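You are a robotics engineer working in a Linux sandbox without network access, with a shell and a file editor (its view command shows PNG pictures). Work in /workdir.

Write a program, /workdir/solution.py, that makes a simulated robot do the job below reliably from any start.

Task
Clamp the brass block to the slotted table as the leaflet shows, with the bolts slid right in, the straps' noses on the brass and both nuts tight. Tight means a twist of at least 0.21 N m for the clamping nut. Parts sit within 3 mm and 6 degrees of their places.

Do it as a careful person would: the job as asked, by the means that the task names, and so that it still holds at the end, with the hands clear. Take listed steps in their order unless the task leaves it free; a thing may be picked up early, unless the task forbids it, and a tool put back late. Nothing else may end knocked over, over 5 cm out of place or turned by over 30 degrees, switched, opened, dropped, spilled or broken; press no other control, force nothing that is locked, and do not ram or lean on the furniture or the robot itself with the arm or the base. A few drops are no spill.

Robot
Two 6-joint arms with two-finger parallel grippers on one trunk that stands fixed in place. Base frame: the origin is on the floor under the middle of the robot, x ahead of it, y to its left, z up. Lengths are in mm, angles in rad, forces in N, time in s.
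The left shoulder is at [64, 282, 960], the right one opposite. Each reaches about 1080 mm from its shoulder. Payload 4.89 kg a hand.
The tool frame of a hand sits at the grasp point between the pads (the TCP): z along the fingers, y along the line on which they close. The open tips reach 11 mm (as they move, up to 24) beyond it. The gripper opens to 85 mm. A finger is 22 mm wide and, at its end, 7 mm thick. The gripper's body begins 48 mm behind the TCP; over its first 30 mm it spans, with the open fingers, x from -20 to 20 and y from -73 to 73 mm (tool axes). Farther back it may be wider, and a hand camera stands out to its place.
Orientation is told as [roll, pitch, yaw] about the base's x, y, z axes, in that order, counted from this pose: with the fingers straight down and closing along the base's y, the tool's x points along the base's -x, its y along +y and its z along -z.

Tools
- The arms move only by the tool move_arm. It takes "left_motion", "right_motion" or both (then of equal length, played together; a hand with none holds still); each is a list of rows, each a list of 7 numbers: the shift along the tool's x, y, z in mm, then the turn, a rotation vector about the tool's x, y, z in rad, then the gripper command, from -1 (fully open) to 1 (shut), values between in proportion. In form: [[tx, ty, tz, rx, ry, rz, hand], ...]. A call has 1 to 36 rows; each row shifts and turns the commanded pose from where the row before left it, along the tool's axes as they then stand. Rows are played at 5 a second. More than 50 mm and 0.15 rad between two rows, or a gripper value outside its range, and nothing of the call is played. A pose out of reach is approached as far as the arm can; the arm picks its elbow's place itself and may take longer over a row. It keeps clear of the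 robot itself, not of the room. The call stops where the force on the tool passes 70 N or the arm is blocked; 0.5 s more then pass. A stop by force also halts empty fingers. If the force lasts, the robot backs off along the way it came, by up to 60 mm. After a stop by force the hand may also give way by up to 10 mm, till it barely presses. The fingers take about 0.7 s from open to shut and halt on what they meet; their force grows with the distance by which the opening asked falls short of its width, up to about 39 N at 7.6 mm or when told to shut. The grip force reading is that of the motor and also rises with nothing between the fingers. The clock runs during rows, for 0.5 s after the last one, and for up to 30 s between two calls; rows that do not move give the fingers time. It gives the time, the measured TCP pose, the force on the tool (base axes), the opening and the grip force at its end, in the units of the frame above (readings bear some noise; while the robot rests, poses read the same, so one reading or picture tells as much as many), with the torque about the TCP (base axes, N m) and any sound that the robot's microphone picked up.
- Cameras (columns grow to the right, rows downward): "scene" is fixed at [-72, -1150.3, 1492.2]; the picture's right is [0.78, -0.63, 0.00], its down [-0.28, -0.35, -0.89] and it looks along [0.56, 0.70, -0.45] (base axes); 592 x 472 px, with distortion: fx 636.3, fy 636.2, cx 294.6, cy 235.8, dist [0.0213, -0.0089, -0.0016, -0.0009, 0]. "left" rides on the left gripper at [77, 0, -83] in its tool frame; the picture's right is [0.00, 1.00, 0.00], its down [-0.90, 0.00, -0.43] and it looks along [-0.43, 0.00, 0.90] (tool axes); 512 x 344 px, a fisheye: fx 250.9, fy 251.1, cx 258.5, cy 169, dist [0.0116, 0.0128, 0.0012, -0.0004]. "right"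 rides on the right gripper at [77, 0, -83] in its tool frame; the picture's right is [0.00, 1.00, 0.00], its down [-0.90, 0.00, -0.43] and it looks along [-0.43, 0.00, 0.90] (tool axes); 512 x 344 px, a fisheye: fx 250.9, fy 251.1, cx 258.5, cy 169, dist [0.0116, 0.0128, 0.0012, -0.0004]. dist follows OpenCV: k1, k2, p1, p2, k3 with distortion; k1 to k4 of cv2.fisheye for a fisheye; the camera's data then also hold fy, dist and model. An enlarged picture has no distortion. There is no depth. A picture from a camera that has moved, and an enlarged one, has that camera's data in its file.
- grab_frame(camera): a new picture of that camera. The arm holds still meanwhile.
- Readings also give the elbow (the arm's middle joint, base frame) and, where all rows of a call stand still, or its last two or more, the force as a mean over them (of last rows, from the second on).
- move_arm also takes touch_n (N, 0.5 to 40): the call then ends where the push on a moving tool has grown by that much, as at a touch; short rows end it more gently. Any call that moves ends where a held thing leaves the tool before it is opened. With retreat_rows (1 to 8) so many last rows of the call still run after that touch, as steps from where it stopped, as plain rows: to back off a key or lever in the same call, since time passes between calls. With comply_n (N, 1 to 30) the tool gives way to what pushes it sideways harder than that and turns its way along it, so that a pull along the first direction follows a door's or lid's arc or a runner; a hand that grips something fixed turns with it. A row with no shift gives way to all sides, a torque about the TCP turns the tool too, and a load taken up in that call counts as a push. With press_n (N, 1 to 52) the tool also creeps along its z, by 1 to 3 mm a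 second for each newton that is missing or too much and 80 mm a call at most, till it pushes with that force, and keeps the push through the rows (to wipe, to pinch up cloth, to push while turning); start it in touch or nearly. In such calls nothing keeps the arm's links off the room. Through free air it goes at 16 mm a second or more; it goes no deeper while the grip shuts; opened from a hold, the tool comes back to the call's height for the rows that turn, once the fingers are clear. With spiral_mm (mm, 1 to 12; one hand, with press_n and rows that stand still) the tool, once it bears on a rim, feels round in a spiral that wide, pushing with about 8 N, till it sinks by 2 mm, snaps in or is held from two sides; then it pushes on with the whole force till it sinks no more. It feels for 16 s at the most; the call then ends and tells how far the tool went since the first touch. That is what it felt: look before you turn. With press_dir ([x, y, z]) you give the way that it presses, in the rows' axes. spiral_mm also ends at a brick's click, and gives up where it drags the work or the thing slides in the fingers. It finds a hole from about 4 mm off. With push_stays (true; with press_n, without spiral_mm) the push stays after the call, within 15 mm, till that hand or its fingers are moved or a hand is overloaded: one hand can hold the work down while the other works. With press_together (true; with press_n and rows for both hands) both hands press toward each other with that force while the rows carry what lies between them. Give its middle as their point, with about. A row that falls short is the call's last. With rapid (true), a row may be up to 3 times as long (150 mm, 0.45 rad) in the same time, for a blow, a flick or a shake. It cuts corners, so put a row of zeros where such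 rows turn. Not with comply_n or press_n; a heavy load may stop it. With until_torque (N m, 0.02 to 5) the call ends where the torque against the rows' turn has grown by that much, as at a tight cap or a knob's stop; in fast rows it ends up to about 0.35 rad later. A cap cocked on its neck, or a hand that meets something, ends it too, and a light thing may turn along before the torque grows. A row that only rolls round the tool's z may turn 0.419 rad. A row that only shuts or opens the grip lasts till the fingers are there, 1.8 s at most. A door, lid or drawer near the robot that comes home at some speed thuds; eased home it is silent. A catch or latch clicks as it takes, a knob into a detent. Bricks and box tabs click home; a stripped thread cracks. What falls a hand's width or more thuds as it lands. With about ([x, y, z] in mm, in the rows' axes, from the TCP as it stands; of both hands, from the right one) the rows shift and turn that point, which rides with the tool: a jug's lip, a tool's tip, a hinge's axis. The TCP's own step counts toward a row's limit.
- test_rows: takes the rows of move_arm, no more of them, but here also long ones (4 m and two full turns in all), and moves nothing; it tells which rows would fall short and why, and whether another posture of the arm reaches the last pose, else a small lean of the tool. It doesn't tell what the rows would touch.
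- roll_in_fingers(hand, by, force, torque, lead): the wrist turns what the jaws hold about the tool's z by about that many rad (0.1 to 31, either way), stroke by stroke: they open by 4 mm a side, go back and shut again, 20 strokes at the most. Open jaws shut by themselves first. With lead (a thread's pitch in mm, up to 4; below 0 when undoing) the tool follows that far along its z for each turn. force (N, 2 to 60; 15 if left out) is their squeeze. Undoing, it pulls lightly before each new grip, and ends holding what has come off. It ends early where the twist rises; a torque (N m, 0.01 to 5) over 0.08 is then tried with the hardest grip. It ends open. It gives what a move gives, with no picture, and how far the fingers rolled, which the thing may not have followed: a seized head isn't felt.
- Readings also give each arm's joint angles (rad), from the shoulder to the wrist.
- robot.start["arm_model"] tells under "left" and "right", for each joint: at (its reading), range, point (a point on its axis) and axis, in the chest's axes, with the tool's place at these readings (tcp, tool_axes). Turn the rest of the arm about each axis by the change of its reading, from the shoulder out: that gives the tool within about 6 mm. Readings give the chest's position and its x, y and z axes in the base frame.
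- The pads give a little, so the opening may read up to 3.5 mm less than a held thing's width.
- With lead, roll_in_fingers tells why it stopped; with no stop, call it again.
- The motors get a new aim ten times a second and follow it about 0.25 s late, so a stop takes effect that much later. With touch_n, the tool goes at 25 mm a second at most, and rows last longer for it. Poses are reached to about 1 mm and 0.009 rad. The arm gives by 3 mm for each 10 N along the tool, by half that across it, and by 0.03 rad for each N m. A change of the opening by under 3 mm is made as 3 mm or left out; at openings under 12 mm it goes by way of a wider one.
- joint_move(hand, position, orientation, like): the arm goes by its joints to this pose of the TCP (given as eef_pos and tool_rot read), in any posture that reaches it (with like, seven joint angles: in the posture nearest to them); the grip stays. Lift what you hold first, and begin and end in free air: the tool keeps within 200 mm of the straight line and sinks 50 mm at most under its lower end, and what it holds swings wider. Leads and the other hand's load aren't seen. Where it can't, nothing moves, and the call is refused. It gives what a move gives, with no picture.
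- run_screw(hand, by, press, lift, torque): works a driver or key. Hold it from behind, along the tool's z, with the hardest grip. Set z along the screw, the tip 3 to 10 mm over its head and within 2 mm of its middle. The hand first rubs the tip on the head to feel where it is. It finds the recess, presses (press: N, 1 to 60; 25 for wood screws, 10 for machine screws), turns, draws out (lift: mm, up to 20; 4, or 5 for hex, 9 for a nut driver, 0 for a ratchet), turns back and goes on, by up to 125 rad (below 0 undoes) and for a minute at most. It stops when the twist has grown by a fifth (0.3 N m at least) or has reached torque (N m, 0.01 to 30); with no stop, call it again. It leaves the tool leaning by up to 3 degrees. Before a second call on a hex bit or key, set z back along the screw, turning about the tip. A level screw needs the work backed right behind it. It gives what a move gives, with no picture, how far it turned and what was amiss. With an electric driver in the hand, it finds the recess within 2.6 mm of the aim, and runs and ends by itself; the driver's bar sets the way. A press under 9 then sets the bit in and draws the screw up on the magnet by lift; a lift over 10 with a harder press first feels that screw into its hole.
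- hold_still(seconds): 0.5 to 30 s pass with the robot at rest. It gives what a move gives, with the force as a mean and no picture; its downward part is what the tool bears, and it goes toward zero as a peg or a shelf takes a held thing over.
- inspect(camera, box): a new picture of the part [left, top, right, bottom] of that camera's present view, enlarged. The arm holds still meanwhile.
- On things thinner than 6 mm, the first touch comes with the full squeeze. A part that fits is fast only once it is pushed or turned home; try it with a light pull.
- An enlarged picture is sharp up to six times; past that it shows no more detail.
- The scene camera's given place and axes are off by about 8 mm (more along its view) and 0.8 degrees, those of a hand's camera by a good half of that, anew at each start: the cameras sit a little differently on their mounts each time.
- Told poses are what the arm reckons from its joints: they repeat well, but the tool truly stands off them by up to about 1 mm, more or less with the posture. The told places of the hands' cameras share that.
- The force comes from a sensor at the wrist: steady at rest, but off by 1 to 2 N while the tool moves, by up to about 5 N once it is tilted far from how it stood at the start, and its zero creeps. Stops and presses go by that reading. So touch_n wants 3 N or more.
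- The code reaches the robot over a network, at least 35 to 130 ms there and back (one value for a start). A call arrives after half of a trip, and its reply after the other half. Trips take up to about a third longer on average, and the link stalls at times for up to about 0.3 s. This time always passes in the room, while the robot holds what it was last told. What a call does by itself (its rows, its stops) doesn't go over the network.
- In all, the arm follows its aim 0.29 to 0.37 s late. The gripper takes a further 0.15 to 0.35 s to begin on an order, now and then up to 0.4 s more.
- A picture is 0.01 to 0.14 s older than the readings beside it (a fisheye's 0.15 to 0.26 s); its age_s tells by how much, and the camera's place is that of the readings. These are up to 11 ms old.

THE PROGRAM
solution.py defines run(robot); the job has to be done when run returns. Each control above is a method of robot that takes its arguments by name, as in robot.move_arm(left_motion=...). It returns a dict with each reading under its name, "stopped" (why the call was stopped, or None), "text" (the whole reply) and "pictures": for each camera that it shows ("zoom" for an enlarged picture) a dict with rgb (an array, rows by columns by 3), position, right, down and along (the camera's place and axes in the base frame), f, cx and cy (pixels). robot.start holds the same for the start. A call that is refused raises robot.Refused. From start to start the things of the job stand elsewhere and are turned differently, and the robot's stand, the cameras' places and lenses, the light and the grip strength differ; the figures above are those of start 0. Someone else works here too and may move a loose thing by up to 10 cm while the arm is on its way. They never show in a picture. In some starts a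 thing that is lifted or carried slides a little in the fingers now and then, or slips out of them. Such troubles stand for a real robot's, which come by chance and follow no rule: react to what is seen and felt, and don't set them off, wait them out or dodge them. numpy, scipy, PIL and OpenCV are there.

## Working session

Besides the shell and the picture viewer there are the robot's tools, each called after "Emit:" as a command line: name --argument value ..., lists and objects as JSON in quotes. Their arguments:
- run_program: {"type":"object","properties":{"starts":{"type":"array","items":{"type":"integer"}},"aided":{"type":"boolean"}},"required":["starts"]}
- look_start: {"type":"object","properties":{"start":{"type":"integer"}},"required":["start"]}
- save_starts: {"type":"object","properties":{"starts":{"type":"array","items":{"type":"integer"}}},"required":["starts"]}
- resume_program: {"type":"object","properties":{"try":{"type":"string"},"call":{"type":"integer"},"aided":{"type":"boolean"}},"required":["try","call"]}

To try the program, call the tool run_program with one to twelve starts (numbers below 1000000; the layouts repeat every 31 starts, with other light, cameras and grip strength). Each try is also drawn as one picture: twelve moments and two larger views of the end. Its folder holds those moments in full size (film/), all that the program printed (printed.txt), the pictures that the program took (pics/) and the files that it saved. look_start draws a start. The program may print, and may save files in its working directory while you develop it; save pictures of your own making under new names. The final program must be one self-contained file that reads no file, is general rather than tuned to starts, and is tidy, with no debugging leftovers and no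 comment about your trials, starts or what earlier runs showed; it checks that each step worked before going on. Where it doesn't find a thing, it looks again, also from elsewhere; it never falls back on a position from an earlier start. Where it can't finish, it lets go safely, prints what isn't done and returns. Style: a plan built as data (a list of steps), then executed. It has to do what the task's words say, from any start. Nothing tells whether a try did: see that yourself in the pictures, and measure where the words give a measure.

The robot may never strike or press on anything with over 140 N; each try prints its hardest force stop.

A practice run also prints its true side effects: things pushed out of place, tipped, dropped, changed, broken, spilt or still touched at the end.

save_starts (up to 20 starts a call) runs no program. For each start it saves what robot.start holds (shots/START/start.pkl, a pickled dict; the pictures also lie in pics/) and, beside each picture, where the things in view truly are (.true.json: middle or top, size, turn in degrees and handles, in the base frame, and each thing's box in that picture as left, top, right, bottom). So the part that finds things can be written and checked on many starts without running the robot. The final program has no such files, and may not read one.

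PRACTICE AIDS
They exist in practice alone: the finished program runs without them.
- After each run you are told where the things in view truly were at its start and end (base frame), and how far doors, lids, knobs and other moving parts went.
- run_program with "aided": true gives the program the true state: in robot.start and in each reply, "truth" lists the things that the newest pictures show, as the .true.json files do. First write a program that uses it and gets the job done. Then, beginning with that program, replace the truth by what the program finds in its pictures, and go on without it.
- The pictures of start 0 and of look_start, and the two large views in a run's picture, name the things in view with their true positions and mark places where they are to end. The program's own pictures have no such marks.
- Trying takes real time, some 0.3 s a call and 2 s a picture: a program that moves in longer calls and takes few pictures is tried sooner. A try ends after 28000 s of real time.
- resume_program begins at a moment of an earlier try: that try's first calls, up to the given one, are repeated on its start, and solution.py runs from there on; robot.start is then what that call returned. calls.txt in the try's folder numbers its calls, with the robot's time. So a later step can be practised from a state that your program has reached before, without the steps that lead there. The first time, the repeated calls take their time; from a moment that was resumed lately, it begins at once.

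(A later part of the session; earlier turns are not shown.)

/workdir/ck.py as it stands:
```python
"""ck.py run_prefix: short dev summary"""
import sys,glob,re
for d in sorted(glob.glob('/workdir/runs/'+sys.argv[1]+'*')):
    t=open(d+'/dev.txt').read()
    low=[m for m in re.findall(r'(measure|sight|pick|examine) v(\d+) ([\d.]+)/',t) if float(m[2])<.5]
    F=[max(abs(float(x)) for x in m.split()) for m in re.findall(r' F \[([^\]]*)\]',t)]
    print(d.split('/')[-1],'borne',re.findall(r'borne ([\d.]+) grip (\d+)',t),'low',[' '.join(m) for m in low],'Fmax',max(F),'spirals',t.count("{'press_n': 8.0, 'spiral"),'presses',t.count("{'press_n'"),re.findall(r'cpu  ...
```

Emit:
run_program --starts '[68,69,70,71,73,74]'

```text
start 68: the program ran to its end; ended at 1869 s after 987 calls; force stops 0; side effects: none; picture: runs/042_start68/film.png
truly, at the start (base frame, mm): slotted table middle [791.0, -161.0, 797.0], turned -130.0 degrees; nest plate middle [879.0, 342.0, 796.0], turned -62.0 degrees; brass block middle [711.0, 368.0, 795.0], turned 160.0 degrees; slot bolt middle [789.0, 128.0, 818.0], turned -90.0 degrees; heel block middle [905.0, 145.0, 795.0], turned -90.0 degrees; strap clamp middle [754.0, 217.0, 794.0], turned 90.0 degrees; slot bolt middle [788.0, 62.0, 818.0], turned -90.0 degrees; heel block middle [875.0, 21.0, 803.0], turned 50.0 degrees; strap clamp middle [824.0, 208.0, 794.0], turned -90.0 degrees; clamping nut middle [737.0, 113.0, 795.0], turned -137.0 degrees; clamping nut middle [721.0, 52.0, 795.0], turned 99.0 degrees; clamp set board middle [789.0, 190.0, 787.0], turned -90.0 degrees
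truly, at the end (base frame, mm): slotted table middle [791.0, -161.0, 797.0], turned -130.0 degrees; nest plate middle [791.0, -161.0, 813.0], turned 51.0 degrees; brass block middle [791.0, -161.0, 824.0], turned -130.0 degrees; slot bolt middle [823.0, -122.0, 824.0], turned -128.0 degrees; heel block middle [843.0, -99.0, 817.0], turned -130.0 degrees; strap clamp middle [826.0, -119.0, 836.0], turned 51.0 degrees; slot bolt middle [758.0, -200.0, 824.0], turned -128.0 degrees; heel block middle [738.0, -225.0, 817.0], turned 50.0 degrees; strap clamp middle [756.0, -204.0, 836.0], turned -128.0 degrees; clamping nut middle [823.0, -122.0, 847.0], turned 157.0 degrees; clamping nut middle [758.0, -200.0, 847.0], turned 34.0 degrees; leaflet middle [800.0, -525.0, 913.0], turned -90.0 degrees
truly, parts that move: drill lever turns from 0 (shut) to 72 (open) degrees: -0 at the start, -0 to -0 on the way, -0 at the end; digital scale tare button slides from 0 (shut) to 2 (open) mm: -0 at the start, -0 to -0 on the way, -0 at the end; drill switch turns from 0 (shut) to 24 (open) degrees: 0 at the start, 0 to 0 on the way, 0 at the end; table clamp screw turns from 0 (shut) to 360 (open) degrees: 0 at the start, 0 to 0 on the way, 0 at the end
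Trying again to stand the second heel block at its marks: the left arm was stopped on its way (stopped in row 11 (left hand): the held thing left the tool; the commanded pose is now the measured one).
Trying again to lay the second strap on: the right arm was stopped on its way (stopped in row 4 (right hand): the held thing left the tool; the commanded pose is now the measured one).
The brass block is clamped.

start 69: the program ran to its end; ended at 1554 s after 838 calls; force stops 0; side effects: none; picture: runs/042_start69/film.png
truly, at the start (base frame, mm): slotted table middle [805.0, -358.0, 797.0], turned -86.0 degrees; nest plate middle [924.0, 146.0, 796.0], turned 89.0 degrees; brass block middle [745.0, 146.0, 795.0], turned 70.0 degrees; slot bolt middle [845.0, -36.0, 818.0], turned -90.0 degrees; heel block middle [905.0, -35.0, 805.0], turned -90.0 degrees; strap clamp middle [810.0, 53.0, 794.0], turned 90.0 degrees; slot bolt middle [845.0, -102.0, 818.0], turned -90.0 degrees; heel block middle [872.0, -169.0, 795.0], turned 12.0 degrees; strap clamp middle [880.0, 44.0, 794.0], turned -90.0 degrees; clamping nut middle [785.0, -36.0, 795.0], turned -90.0 degrees; clamping nut middle [785.0, -102.0, 795.0], turned -90.0 degrees; clamp set board middle [845.0, 26.0, 787.0], turned -90.0 degrees
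truly, at the end (base frame, mm): slotted table middle [805.0, -358.0, 797.0], turned -86.0 degrees; nest plate middle [805.0, -358.0, 813.0], turned 94.0 degrees; brass block middle [805.0, -358.0, 824.0], turned -86.0 degrees; slot bolt middle [809.0, -408.0, 824.0], turned -84.0 degrees; heel block middle [811.0, -438.0, 817.0], turned 95.0 degrees; strap clamp middle [809.0, -412.0, 836.0], turned -85.0 degrees; slot bolt middle [802.0, -307.0, 824.0], turned -88.0 degrees; heel block middle [799.0, -276.0, 817.0], turned 94.0 degrees; strap clamp middle [801.0, -303.0, 836.0], turned 94.0 degrees; clamping nut middle [809.0, -408.0, 847.0], turned -163.0 degrees; clamping nut middle [802.0, -307.0, 847.0], turned 132.0 degrees; feed handwheel middle [762.0, 579.0, 815.0], turned to 0.0 degrees (shut 0.0, open 360.0); tailstock handwheel middle [826.0, 562.0, 883.0], turned to -0.0 degrees (shut 0.0, open 360.0); cross slide handwheel middle [684.0, 703.0, 827.0], turned to -0.0 degrees (shut 0.0, open 360.0); large screwdriver middle [844.0, 442.0, 792.0], turned -112.0 degrees; swarf tangle middle [780.0, 648.0, 829.0], turned -90.0 degrees
truly, parts that move: feed handwheel turns from 0 (shut) to 360 (open) degrees: 0 at the start, 0 to 0 on the way, 0 at the end; tailstock handwheel turns from 0 (shut) to 360 (open) degrees: -0 at the start, -0 to -0 on the way, -0 at the end; cross slide handwheel turns from 0 (shut) to 360 (open) degrees: -0 at the start, -0 to -0 on the way, -0 at the end; digital scale tare button slides from 0 (shut) to 2 (open) mm: -0 at the start, -0 to -0 on the way, -0 at the end; table clamp screw turns from 0 (shut) to 360 (open) degrees: 0 at the start, 0 to 0 on the way, 0 at the end
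The brass block is clamped.

start 70: the program ran to its end; ended at 1435 s after 808 calls; force stops 0; side effects: none; picture: runs/042_start70/film.png
truly, at the start (base frame, mm): slotted table middle [772.0, -202.0, 797.0], turned -99.0 degrees; nest plate middle [859.0, 318.0, 794.0], turned -73.0 degrees; brass block middle [731.0, 298.0, 796.0], turned -104.0 degrees; slot bolt middle [792.0, 73.0, 818.0], turned -90.0 degrees; heel block middle [852.0, 73.0, 805.0], turned -90.0 degrees; strap clamp middle [757.0, 161.0, 794.0], turned 90.0 degrees; slot bolt middle [790.0, -31.0, 818.0], turned -152.0 degrees; heel block middle [852.0, 7.0, 805.0], turned -90.0 degrees; strap clamp middle [827.0, 152.0, 794.0], turned -90.0 degrees; clamping nut middle [691.0, 119.0, 789.0], turned -94.0 degrees; clamping nut middle [732.0, 7.0, 795.0], turned -90.0 degrees; clamp set board middle [792.0, 135.0, 787.0], turned -90.0 degrees
truly, at the end (base frame, mm): slotted table middle [772.0, -202.0, 797.0], turned -99.0 degrees; nest plate middle [772.0, -202.0, 813.0], turned -100.0 degrees; brass block middle [772.0, -203.0, 824.0], turned -99.0 degrees; slot bolt middle [780.0, -152.0, 824.0], turned -97.0 degrees; heel block middle [785.0, -121.0, 817.0], turned 81.0 degrees; strap clamp middle [781.0, -148.0, 836.0], turned 82.0 degrees; slot bolt middle [764.0, -252.0, 824.0], turned 81.0 degrees; heel block middle [759.0, -283.0, 817.0], turned 81.0 degrees; strap clamp middle [763.0, -256.0, 836.0], turned -99.0 degrees; clamping nut middle [780.0, -152.0, 847.0], turned -121.0 degrees; clamping nut middle [764.0, -252.0, 847.0], turned -135.0 degrees; leaflet middle [779.0, -567.0, 913.0], turned -90.0 degrees; large screwdriver middle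 [794.0, 592.0, 792.0], turned -112.0 degrees
truly, parts that move: drill lever turns from 0 (shut) to 72 (open) degrees: -0 at the start, -0 to -0 on the way, -0 at the end; drill switch turns from 0 (shut) to 24 (open) degrees: 0 at the start, 0 to 0 on the way, 0 at the end; digital scale tare button slides from 0 (shut) to 2 (open) mm: -0 at the start, -0 to -0 on the way, -0 at the end; table clamp screw turns from 0 (shut) to 360 (open) degrees: 0 at the start, 0 to 0 on the way, 0 at the end
Trying again to lay the first strap on: the strap clamp is not where it was.
The brass block is clamped.

start 71: the program ran to its end; ended at 1400 s after 772 calls; force stops 0; side effects: none; picture: runs/042_start71/film.png
truly, at the start (base frame, mm): slotted table middle [855.0, -317.0, 797.0], turned -84.0 degrees; nest plate middle [858.0, 138.0, 796.0], turned 85.0 degrees; brass block middle [771.0, 196.0, 795.0], turned -66.0 degrees; slot bolt middle [834.0, -40.0, 818.0], turned -88.0 degrees; heel block middle [894.0, -38.0, 805.0], turned -88.0 degrees; strap clamp middle [796.0, 47.0, 794.0], turned 92.0 degrees; slot bolt middle [837.0, -106.0, 818.0], turned -88.0 degrees; heel block middle [902.0, -137.0, 803.0], turned 17.0 degrees; strap clamp middle [867.0, 41.0, 794.0], turned -88.0 degrees; clamping nut middle [791.0, -15.0, 795.0], turned 2.0 degrees; clamping nut middle [791.0, -146.0, 795.0], turned -57.0 degrees; clamp set board middle [832.0, 22.0, 787.0], turned -88.0 degrees
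truly, at the end (base frame, mm): slotted table middle [855.0, -317.0, 797.0], turned -84.0 degrees; nest plate middle [855.0, -316.0, 813.0], turned -84.0 degrees; brass block middle [855.0, -316.0, 824.0], turned 96.0 degrees; slot bolt middle [860.0, -367.0, 824.0], turned 96.0 degrees; heel block middle [864.0, -398.0, 817.0], turned 96.0 degrees; strap clamp middle [861.0, -371.0, 836.0], turned -84.0 degrees; slot bolt middle [850.0, -266.0, 824.0], turned -82.0 degrees; heel block middle [846.0, -233.0, 817.0], turned -85.0 degrees; strap clamp middle [849.0, -262.0, 836.0], turned 97.0 degrees; clamping nut middle [860.0, -367.0, 847.0], turned -171.0 degrees; clamping nut middle [850.0, -267.0, 847.0], turned -113.0 degrees; feed handwheel middle [762.0, 629.0, 815.0], turned to 0.0 degrees (shut 0.0, open 360.0); tailstock handwheel middle [826.0, 612.0, 883.0], turned to -0.0 degrees (shut 0.0, open 360.0); large screwdriver middle [844.0, 492.0, 792.0], turned -112.0 degrees
truly, parts that move: tailstock handwheel turns from 0 (shut) to 360 (open) degrees: -0 at the start, -0 to -0 on the way, -0 at the end; feed handwheel turns from 0 (shut) to 360 (open) degrees: 0 at the start, 0 to 0 on the way, 0 at the end; digital scale tare button slides from 0 (shut) to 2 (open) mm: -0 at the start, -0 to -0 on the way, -0 at the end; drill switch turns from 0 (shut) to 24 (open) degrees: 0 at the start, 0 to 0 on the way, 0 at the end; drill lever turns from 0 (shut) to 72 (open) degrees: -0 at the start, -0 to -0 on the way, -0 at the end; table clamp screw turns from 0 (shut) to 360 (open) degrees: 0 at the start, 0 to 0 on the way, 0 at the end
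The brass block is clamped.

start 73: the program ran to its end; ended at 1685 s after 914 calls; force stops 0; side effects: none; picture: runs/042_start73/film.png
truly, at the start (base frame, mm): slotted table middle [780.0, -232.0, 797.0], turned -86.0 degrees; nest plate middle [786.0, 231.0, 796.0], turned 95.0 degrees; brass block middle [644.0, 259.0, 794.0], turned 99.0 degrees; slot bolt middle [740.0, 23.0, 818.0], turned -91.0 degrees; heel block middle [866.0, 49.0, 790.0], turned -178.0 degrees; strap clamp middle [707.0, 112.0, 794.0], turned 89.0 degrees; slot bolt middle [739.0, -43.0, 818.0], turned -91.0 degrees; heel block middle [799.0, -44.0, 805.0], turned -91.0 degrees; strap clamp middle [777.0, 102.0, 794.0], turned -91.0 degrees; clamping nut middle [678.0, 34.0, 795.0], turned -177.0 degrees; clamping nut middle [658.0, -61.0, 795.0], turned -53.0 degrees; clamp set board middle [741.0, 85.0, 787.0], turned -91.0 degrees
truly, at the end (base frame, mm): slotted table middle [780.0, -232.0, 797.0], turned -86.0 degrees; nest plate middle [780.0, -232.0, 813.0], turned 94.0 degrees; brass block middle [780.0, -232.0, 824.0], turned 94.0 degrees; slot bolt middle [776.0, -181.0, 824.0], turned -85.0 degrees; heel block middle [775.0, -151.0, 817.0], turned 93.0 degrees; strap clamp middle [776.0, -177.0, 836.0], turned 95.0 degrees; slot bolt middle [783.0, -282.0, 824.0], turned -85.0 degrees; heel block middle [784.0, -313.0, 817.0], turned 94.0 degrees; strap clamp middle [783.0, -287.0, 836.0], turned -86.0 degrees; clamping nut middle [776.0, -181.0, 847.0], turned 126.0 degrees; clamping nut middle [783.0, -282.0, 847.0], turned -115.0 degrees; large screwdriver middle [744.0, 542.0, 792.0], turned -112.0 degrees; leaflet middle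 [742.0, -615.0, 913.0], turned -88.0 degrees; tailstock handwheel middle [726.0, 662.0, 883.0], turned to -0.0 degrees (shut 0.0, open 360.0); feed handwheel middle [662.0, 679.0, 815.0], turned to 0.0 degrees (shut 0.0, open 360.0); small screwdriver middle [739.0, 606.0, 786.0], turned -128.0 degrees
truly, parts that move: tailstock handwheel turns from 0 (shut) to 360 (open) degrees: -0 at the start, -0 to -0 on the way, -0 at the end; feed handwheel turns from 0 (shut) to 360 (open) degrees: 0 at the start, 0 to 0 on the way, 0 at the end; drill lever turns from 0 (shut) to 72 (open) degrees: -0 at the start, -0 to -0 on the way, -0 at the end; drill switch turns from 0 (shut) to 24 (open) degrees: 0 at the start, 0 to 0 on the way, 0 at the end; digital scale tare button slides from 0 (shut) to 2 (open) mm: -0 at the start, -0 to -0 on the way, -0 at the end; table clamp screw turns from 0 (shut) to 360 (open) degrees: 0 at the start, 0 to 0 on the way, 0 at the end
Trying again to lay the brass in the nest: the left arm was stopped on its way (stopped in row 5 (left hand): the held thing left the tool; the commanded pose is now the measured one).
Trying again to lay the brass in the nest: the brass block is not where it was.
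The brass block is clamped.

start 74: the program ran to its end; ended at 1549 s after 833 calls; force stops 0; side effects: none; picture: runs/042_start74/film.png
truly, at the start (base frame, mm): slotted table middle [809.0, -245.0, 797.0], turned -84.0 degrees; nest plate middle [881.0, 266.0, 796.0], turned -27.0 degrees; brass block middle [773.0, 252.0, 796.0], turned 24.0 degrees; slot bolt middle [838.0, 52.0, 818.0], turned -93.0 degrees; heel block middle [898.0, 49.0, 805.0], turned -93.0 degrees; strap clamp middle [808.0, 143.0, 794.0], turned 87.0 degrees; slot bolt middle [834.0, -14.0, 818.0], turned -93.0 degrees; heel block middle [891.0, -56.0, 803.0], turned -3.0 degrees; strap clamp middle [878.0, 130.0, 794.0], turned -93.0 degrees; clamping nut middle [756.0, 55.0, 795.0], turned -7.0 degrees; clamping nut middle [785.0, -30.0, 795.0], turned 18.0 degrees; clamp set board middle [842.0, 114.0, 787.0], turned -93.0 degrees
truly, at the end (base frame, mm): slotted table middle [809.0, -245.0, 797.0], turned -84.0 degrees; nest plate middle [809.0, -245.0, 813.0], turned -83.0 degrees; brass block middle [809.0, -244.0, 824.0], turned -83.0 degrees; slot bolt middle [815.0, -296.0, 824.0], turned 97.0 degrees; heel block middle [818.0, -326.0, 817.0], turned 96.0 degrees; strap clamp middle [815.0, -300.0, 836.0], turned -82.0 degrees; slot bolt middle [803.0, -195.0, 824.0], turned -82.0 degrees; heel block middle [800.0, -164.0, 817.0], turned -84.0 degrees; strap clamp middle [803.0, -191.0, 836.0], turned 96.0 degrees; clamping nut middle [815.0, -296.0, 847.0], turned -88.0 degrees; clamping nut middle [803.0, -195.0, 847.0], turned -29.0 degrees; leaflet middle [839.0, -606.0, 913.0], turned -90.0 degrees
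truly, parts that move: drill lever turns from 0 (shut) to 72 (open) degrees: -0 at the start, -0 to -0 on the way, -0 at the end; digital scale tare button slides from 0 (shut) to 2 (open) mm: -0 at the start, -0 to -0 on the way, -0 at the end; tailstock handwheel turns from 0 (shut) to 360 (open) degrees: -0 at the start, -0 to -0 on the way, -0 at the end; drill switch turns from 0 (shut) to 24 (open) degrees: 0 at the start, 0 to 0 on the way, 0 at the end; table clamp screw turns from 0 (shut) to 360 (open) degrees: 0 at the start, 0 to 0 on the way, 0 at the end
Trying again to lay the first strap on: the left arm was stopped on its way (stopped in row 4 (left hand): the held thing left the tool; the commanded pose is now the measured one).
The brass block is clamped.
```

```bash
cd /workdir; python3 ck.py 042; sed -n 1,12p runs/042_start68/calls.txt | cut -c1-200; ls runs/042_start68/pics | wc -l; du -sh runs/042_start68; du -sh runs
```

```text
042_start68 borne [('0.30', '26'), ('0.30', '27')] low ['measure 21 0.16'] Fmax 15.5 spirals 0 presses 0 ['119'] 
042_start69 borne [('0.34', '31'), ('0.35', '31')] low [] Fmax 16.2 spirals 0 presses 1 ['96'] 
042_start70 borne [('0.25', '23'), ('0.25', '23')] low [] Fmax 13.2 spirals 0 presses 1 ['83'] 
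042_start71 borne [('0.30', '41'), ('0.30', '41')] low ['measure 33 0.24'] Fmax 15.5 spirals 0 presses 1 ['74'] 
042_start73 borne [('0.27', '24'), ('0.26', '24')] low ['measure 21 0.15'] Fmax 14.0 spirals 0 presses 1 ['156'] 
042_start74 borne [('0.25', '21'), ('0.28', '21')] low ['measure 21 0.20', 'measure 37 0.35', 'measure 60 0.14'] Fmax 15.5 spirals 0 presses 2 ['77'] 
1 2.3 s move_arm
2 5.8 s move_arm
3 6.9 s hold_still
4 7.0 s inspect
5 7.9 s move_arm
6 11.4 s move_arm
7 12.5 s hold_still
8 12.6 s inspect
9 13.5 s move_arm
10 17.0 s move_arm
11 18.1 s hold_still
12 18.2 s inspect
290
200M	runs/042_start68
12G	runs
```

Emit:
run_program --starts '[75,76,77,78,79,80]'

```text
start 75: the program ran to its end; ended at 1330 s after 741 calls; force stops 0; side effects: none; picture: runs/043_start75/film.png
truly, at the start (base frame, mm): slotted table middle [871.0, -256.0, 797.0], turned -106.0 degrees; nest plate middle [761.0, 82.0, 795.0], turned -83.0 degrees; brass block middle [772.0, 190.0, 796.0], turned -159.0 degrees; slot bolt middle [860.0, 11.0, 818.0], turned -90.0 degrees; heel block middle [920.0, 11.0, 805.0], turned -90.0 degrees; strap clamp middle [825.0, 99.0, 794.0], turned 90.0 degrees; slot bolt middle [860.0, -55.0, 818.0], turned -90.0 degrees; heel block middle [925.0, -84.0, 803.0], turned 40.0 degrees; strap clamp middle [895.0, 90.0, 794.0], turned -90.0 degrees; clamping nut middle [800.0, 11.0, 795.0], turned -90.0 degrees; clamping nut middle [806.0, -61.0, 795.0], turned -138.0 degrees; leaflet middle [821.0, -618.0, 913.0], turned -90.0 degrees
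truly, at the end (base frame, mm): slotted table middle [871.0, -256.0, 797.0], turned -106.0 degrees; nest plate middle [871.0, -257.0, 813.0], turned -106.0 degrees; brass block middle [871.0, -256.0, 824.0], turned -106.0 degrees; slot bolt middle [857.0, -305.0, 824.0], turned 75.0 degrees; heel block middle [848.0, -336.0, 817.0], turned -105.0 degrees; strap clamp middle [856.0, -310.0, 836.0], turned -105.0 degrees; heel block middle [894.0, -177.0, 817.0], turned -106.0 degrees; strap clamp middle [885.0, -204.0, 836.0], turned 76.0 degrees; clamping nut middle [857.0, -305.0, 847.0], turned -168.0 degrees; clamping nut middle [884.0, -208.0, 847.0], turned 160.0 degrees; leaflet middle [821.0, -618.0, 913.0], turned -90.0 degrees; large screwdriver middle [844.0, 542.0, 792.0], turned -112.0 degrees
truly, parts that move: drill lever turns from 0 (shut) to 72 (open) degrees: -0 at the start, -0 to -0 on the way, -0 at the end; digital scale tare button slides from 0 (shut) to 2 (open) mm: -0 at the start, -0 to -0 on the way, -0 at the end; tailstock handwheel turns from 0 (shut) to 360 (open) degrees: -0 at the start, -0 to -0 on the way, -0 at the end; table clamp screw turns from 0 (shut) to 360 (open) degrees: 0 at the start, 0 to 0 on the way, 0 at the end
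The brass block is clamped.

start 76: the program ran to its end; ended at 1524 s after 855 calls; force stops 0; side effects: none; picture: runs/043_start76/film.png
truly, at the start (base frame, mm): slotted table middle [860.0, -206.0, 797.0], turned -103.0 degrees; nest plate middle [939.0, 190.0, 795.0], turned -101.0 degrees; brass block middle [779.0, 277.0, 796.0], turned -141.0 degrees; slot bolt middle [832.0, 74.0, 818.0], turned -93.0 degrees; heel block middle [913.0, 121.0, 803.0], turned -70.0 degrees; strap clamp middle [801.0, 164.0, 794.0], turned 87.0 degrees; slot bolt middle [829.0, 8.0, 818.0], turned -93.0 degrees; heel block middle [905.0, -34.0, 803.0], turned 63.0 degrees; strap clamp middle [871.0, 152.0, 794.0], turned -93.0 degrees; clamping nut middle [763.0, 70.0, 795.0], turned 114.0 degrees; clamping nut middle [770.0, -16.0, 795.0], turned 97.0 degrees; clamp set board middle [835.0, 136.0, 787.0], turned -93.0 degrees
truly, at the end (base frame, mm): slotted table middle [860.0, -206.0, 797.0], turned -103.0 degrees; nest plate middle [861.0, -205.0, 813.0], turned -103.0 degrees; brass block middle [861.0, -206.0, 824.0], turned 78.0 degrees; slot bolt middle [849.0, -255.0, 824.0], turned 73.0 degrees; heel block middle [842.0, -286.0, 817.0], turned -104.0 degrees; strap clamp middle [848.0, -259.0, 836.0], turned -105.0 degrees; slot bolt middle [871.0, -156.0, 824.0], turned -109.0 degrees; heel block middle [878.0, -126.0, 817.0], turned 77.0 degrees; strap clamp middle [872.0, -152.0, 836.0], turned 78.0 degrees; clamping nut middle [849.0, -255.0, 847.0], turned -43.0 degrees; clamping nut middle [871.0, -156.0, 847.0], turned -50.0 degrees; leaflet middle [850.0, -575.0, 913.0], turned -90.0 degrees
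truly, parts that move: drill lever turns from 0 (shut) to 72 (open) degrees: -0 at the start, -0 to -0 on the way, -0 at the end; digital scale tare button slides from 0 (shut) to 2 (open) mm: -0 at the start, -0 to -0 on the way, -0 at the end; drill switch turns from 0 (shut) to 24 (open) degrees: 0 at the start, 0 to 0 on the way, 0 at the end; table clamp screw turns from 0 (shut) to 360 (open) degrees: 0 at the start, 0 to 0 on the way, 0 at the end
The brass block is clamped.

start 77: the program ran to its end; ended at 1711 s after 900 calls; force stops 0; side effects: none; picture: runs/043_start77/film.png
truly, at the start (base frame, mm): slotted table middle [832.0, -154.0, 797.0], turned -108.0 degrees; nest plate middle [884.0, 294.0, 796.0], turned -88.0 degrees; brass block middle [760.0, 348.0, 795.0], turned -120.0 degrees; slot bolt middle [843.0, 113.0, 818.0], turned -88.0 degrees; heel block middle [957.0, 123.0, 790.0], turned 143.0 degrees; strap clamp middle [804.0, 200.0, 794.0], turned 92.0 degrees; slot bolt middle [845.0, 47.0, 818.0], turned -88.0 degrees; heel block middle [905.0, 49.0, 805.0], turned -88.0 degrees; strap clamp middle [875.0, 194.0, 794.0], turned -88.0 degrees; clamping nut middle [783.0, 111.0, 795.0], turned -88.0 degrees; clamping nut middle [749.0, 15.0, 793.0], turned -33.0 degrees; clamp set board middle [840.0, 175.0, 787.0], turned -88.0 degrees
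truly, at the end (base frame, mm): slotted table middle [832.0, -154.0, 797.0], turned -108.0 degrees; nest plate middle [833.0, -153.0, 813.0], turned 72.0 degrees; brass block middle [833.0, -153.0, 824.0], turned -108.0 degrees; slot bolt middle [816.0, -202.0, 824.0], turned -107.0 degrees; heel block middle [807.0, -232.0, 817.0], turned 72.0 degrees; strap clamp middle [815.0, -206.0, 836.0], turned -108.0 degrees; heel block middle [857.0, -76.0, 817.0], turned 72.0 degrees; strap clamp middle [849.0, -102.0, 836.0], turned 72.0 degrees; clamping nut middle [816.0, -202.0, 847.0], turned -145.0 degrees; clamping nut middle [848.0, -106.0, 847.0], turned 138.0 degrees; leaflet middle [850.0, -525.0, 913.0], turned -90.0 degrees
truly, parts that move: digital scale tare button slides from 0 (shut) to 2 (open) mm: -0 at the start, -0 to -0 on the way, -0 at the end; drill switch turns from 0 (shut) to 24 (open) degrees: 0 at the start, 0 to 0 on the way, 0 at the end; table clamp screw turns from 0 (shut) to 360 (open) degrees: 0 at the start, 0 to 0 on the way, 0 at the end; drill lever turns from 0 (shut) to 72 (open) degrees: -0 at the start, -0 to -0 on the way, -0 at the end
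The brass block is clamped.

start 78: the program ran to its end; ended at 1331 s after 726 calls; force stops 0; side effects: none; picture: runs/043_start78/film.png
truly, at the start (base frame, mm): slotted table middle [738.0, -216.0, 797.0], turned -87.0 degrees; nest plate middle [758.0, 286.0, 796.0], turned 39.0 degrees; brass block middle [654.0, 240.0, 794.0], turned 113.0 degrees; slot bolt middle [747.0, 94.0, 818.0], turned -94.0 degrees; heel block middle [835.0, 114.0, 803.0], turned -18.0 degrees; strap clamp middle [718.0, 185.0, 794.0], turned 86.0 degrees; slot bolt middle [743.0, 17.0, 818.0], turned 92.0 degrees; heel block middle [803.0, 24.0, 805.0], turned -94.0 degrees; strap clamp middle [787.0, 171.0, 794.0], turned -94.0 degrees; clamping nut middle [658.0, 101.0, 795.0], turned -137.0 degrees; clamping nut middle [681.0, 4.0, 795.0], turned 103.0 degrees; clamp set board middle [751.0, 156.0, 787.0], turned -94.0 degrees; digital scale tare button middle [909.0, -280.0, 799.0], slid to -0.0 (shut 0.0, open 2.0)
truly, at the end (base frame, mm): slotted table middle [738.0, -216.0, 797.0], turned -87.0 degrees; nest plate middle [738.0, -216.0, 813.0], turned -87.0 degrees; brass block middle [738.0, -216.0, 824.0], turned 93.0 degrees; slot bolt middle [735.0, -165.0, 824.0], turned -85.0 degrees; heel block middle [733.0, -133.0, 817.0], turned -87.0 degrees; strap clamp middle [735.0, -161.0, 836.0], turned 94.0 degrees; slot bolt middle [741.0, -266.0, 824.0], turned 92.0 degrees; heel block middle [742.0, -296.0, 817.0], turned 93.0 degrees; strap clamp middle [741.0, -270.0, 836.0], turned -87.0 degrees; clamping nut middle [735.0, -165.0, 847.0], turned 147.0 degrees; clamping nut middle [741.0, -266.0, 847.0], turned -35.0 degrees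; leaflet middle [750.0, -575.0, 913.0], turned -90.0 degrees; large screwdriver middle [744.0, 592.0, 792.0], turned -112.0 degrees; tailstock handwheel middle [726.0, 712.0, 883.0], turned to -0.0 degrees (shut 0.0, open 360.0); small screwdriver middle [739.0, 656.0, 786.0], turned -128.0 degrees; t-handle key middle [795.0, 534.0, 784.0], turned -35.0 degrees
truly, parts that move: digital scale tare button slides from 0 (shut) to 2 (open) mm: -0 at the start, -0 to -0 on the way, -0 at the end; tailstock handwheel turns from 0 (shut) to 360 (open) degrees: -0 at the start, -0 to -0 on the way, -0 at the end; drill lever turns from 0 (shut) to 72 (open) degrees: -0 at the start, -0 to -0 on the way, -0 at the end; drill switch turns from 0 (shut) to 24 (open) degrees: 0 at the start, 0 to 0 on the way, 0 at the end; table clamp screw turns from 0 (shut) to 360 (open) degrees: 0 at the start, 0 to 0 on the way, 0 at the end
The brass block is clamped.

start 79: the program ran to its end; ended at 1592 s after 867 calls; force stops 0; side effects: none; picture: runs/043_start79/film.png
truly, at the start (base frame, mm): slotted table middle [794.0, -198.0, 797.0], turned -92.0 degrees; nest plate middle [928.0, 280.0, 796.0], turned -179.0 degrees; brass block middle [743.0, 319.0, 793.0], turned 121.0 degrees; slot bolt middle [852.0, 67.0, 818.0], turned 20.0 degrees; heel block middle [949.0, 126.0, 796.0], turned 134.0 degrees; strap clamp middle [807.0, 161.0, 794.0], turned 90.0 degrees; slot bolt middle [859.0, -8.0, 818.0], turned 138.0 degrees; heel block middle [904.0, -32.0, 803.0], turned -19.0 degrees; strap clamp middle [877.0, 152.0, 794.0], turned -90.0 degrees; clamping nut middle [760.0, 118.0, 795.0], turned -91.0 degrees; clamping nut middle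 [776.0, -44.0, 791.0], turned 92.0 degrees; clamp set board middle [842.0, 135.0, 787.0], turned -90.0 degrees; leaflet middle [825.0, -562.0, 913.0], turned -88.0 degrees
truly, at the end (base frame, mm): slotted table middle [794.0, -198.0, 797.0], turned -92.0 degrees; nest plate middle [794.0, -199.0, 813.0], turned 88.0 degrees; brass block middle [794.0, -198.0, 824.0], turned -92.0 degrees; slot bolt middle [793.0, -249.0, 824.0], turned -93.0 degrees; heel block middle [791.0, -280.0, 817.0], turned 88.0 degrees; strap clamp middle [795.0, -143.0, 836.0], turned 88.0 degrees; heel block middle [796.0, -115.0, 817.0], turned -92.0 degrees; strap clamp middle [792.0, -253.0, 836.0], turned -91.0 degrees; clamping nut middle [793.0, -249.0, 847.0], turned -164.0 degrees; clamping nut middle [795.0, -148.0, 847.0], turned 9.0 degrees; leaflet middle [825.0, -562.0, 913.0], turned -88.0 degrees
truly, parts that move: drill lever turns from 0 (shut) to 72 (open) degrees: -0 at the start, -0 to -0 on the way, -0 at the end; digital scale tare button slides from 0 (shut) to 2 (open) mm: -0 at the start, -0 to -0 on the way, -0 at the end; table clamp screw turns from 0 (shut) to 360 (open) degrees: 0 at the start, 0 to 0 on the way, 0 at the end
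Trying again to set the nest plate on the pins: the left arm was stopped on its way (stopped in row 5 (left hand): the held thing left the tool; the commanded pose is now the measured one).
The brass block is clamped.

start 80: the program ran to its end; ended at 1673 s after 869 calls; force stops 0; side effects: none; picture: runs/043_start80/film.png
truly, at the start (base frame, mm): slotted table middle [820.0, -299.0, 797.0], turned -80.0 degrees; nest plate middle [919.0, 216.0, 795.0], turned 115.0 degrees; brass block middle [810.0, 169.0, 796.0], turned 175.0 degrees; slot bolt middle [842.0, -27.0, 818.0], turned -90.0 degrees; heel block middle [958.0, -22.0, 790.0], turned -2.0 degrees; strap clamp middle [807.0, 61.0, 794.0], turned 90.0 degrees; slot bolt middle [842.0, -93.0, 818.0], turned -90.0 degrees; heel block middle [915.0, -160.0, 790.0], turned -123.0 degrees; strap clamp middle [877.0, 52.0, 794.0], turned -90.0 degrees; clamping nut middle [760.0, -15.0, 795.0], turned -70.0 degrees; clamping nut middle [782.0, -93.0, 795.0], turned -90.0 degrees; clamp set board middle [842.0, 35.0, 787.0], turned -90.0 degrees
truly, at the end (base frame, mm): slotted table middle [820.0, -299.0, 797.0], turned -80.0 degrees; nest plate middle [820.0, -299.0, 813.0], turned 100.0 degrees; brass block middle [820.0, -299.0, 824.0], turned 100.0 degrees; slot bolt middle [811.0, -249.0, 824.0], turned -79.0 degrees; heel block middle [806.0, -218.0, 817.0], turned -80.0 degrees; strap clamp middle [811.0, -245.0, 836.0], turned 101.0 degrees; slot bolt middle [829.0, -349.0, 824.0], turned -80.0 degrees; heel block middle [834.0, -379.0, 817.0], turned 100.0 degrees; strap clamp middle [830.0, -353.0, 836.0], turned -80.0 degrees; clamping nut middle [811.0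, -249.0, 847.0], turned 133.0 degrees; clamping nut middle [829.0, -349.0, 847.0], turned 118.0 degrees; tailstock handwheel middle [826.0, 612.0, 883.0], turned to -0.0 degrees (shut 0.0, open 360.0); feed handwheel middle [762.0, 629.0, 815.0], turned to 0.0 degrees (shut 0.0, open 360.0); large screwdriver middle [844.0, 492.0, 792.0], turned -112.0 degrees
truly, parts that move: tailstock handwheel turns from 0 (shut) to 360 (open) degrees: -0 at the start, -0 to -0 on the way, -0 at the end; feed handwheel turns from 0 (shut) to 360 (open) degrees: 0 at the start, 0 to 0 on the way, 0 at the end; digital scale tare button slides from 0 (shut) to 2 (open) mm: -0 at the start, -0 to -0 on the way, -0 at the end; drill switch turns from 0 (shut) to 24 (open) degrees: 0 at the start, 0 to 0 on the way, 0 at the end; drill lever turns from 0 (shut) to 72 (open) degrees: -0 at the start, -0 to -0 on the way, -0 at the end; table clamp screw turns from 0 (shut) to 360 (open) degrees: 0 at the start, 0 to 0 on the way, 0 at the end
The brass block is clamped.
```

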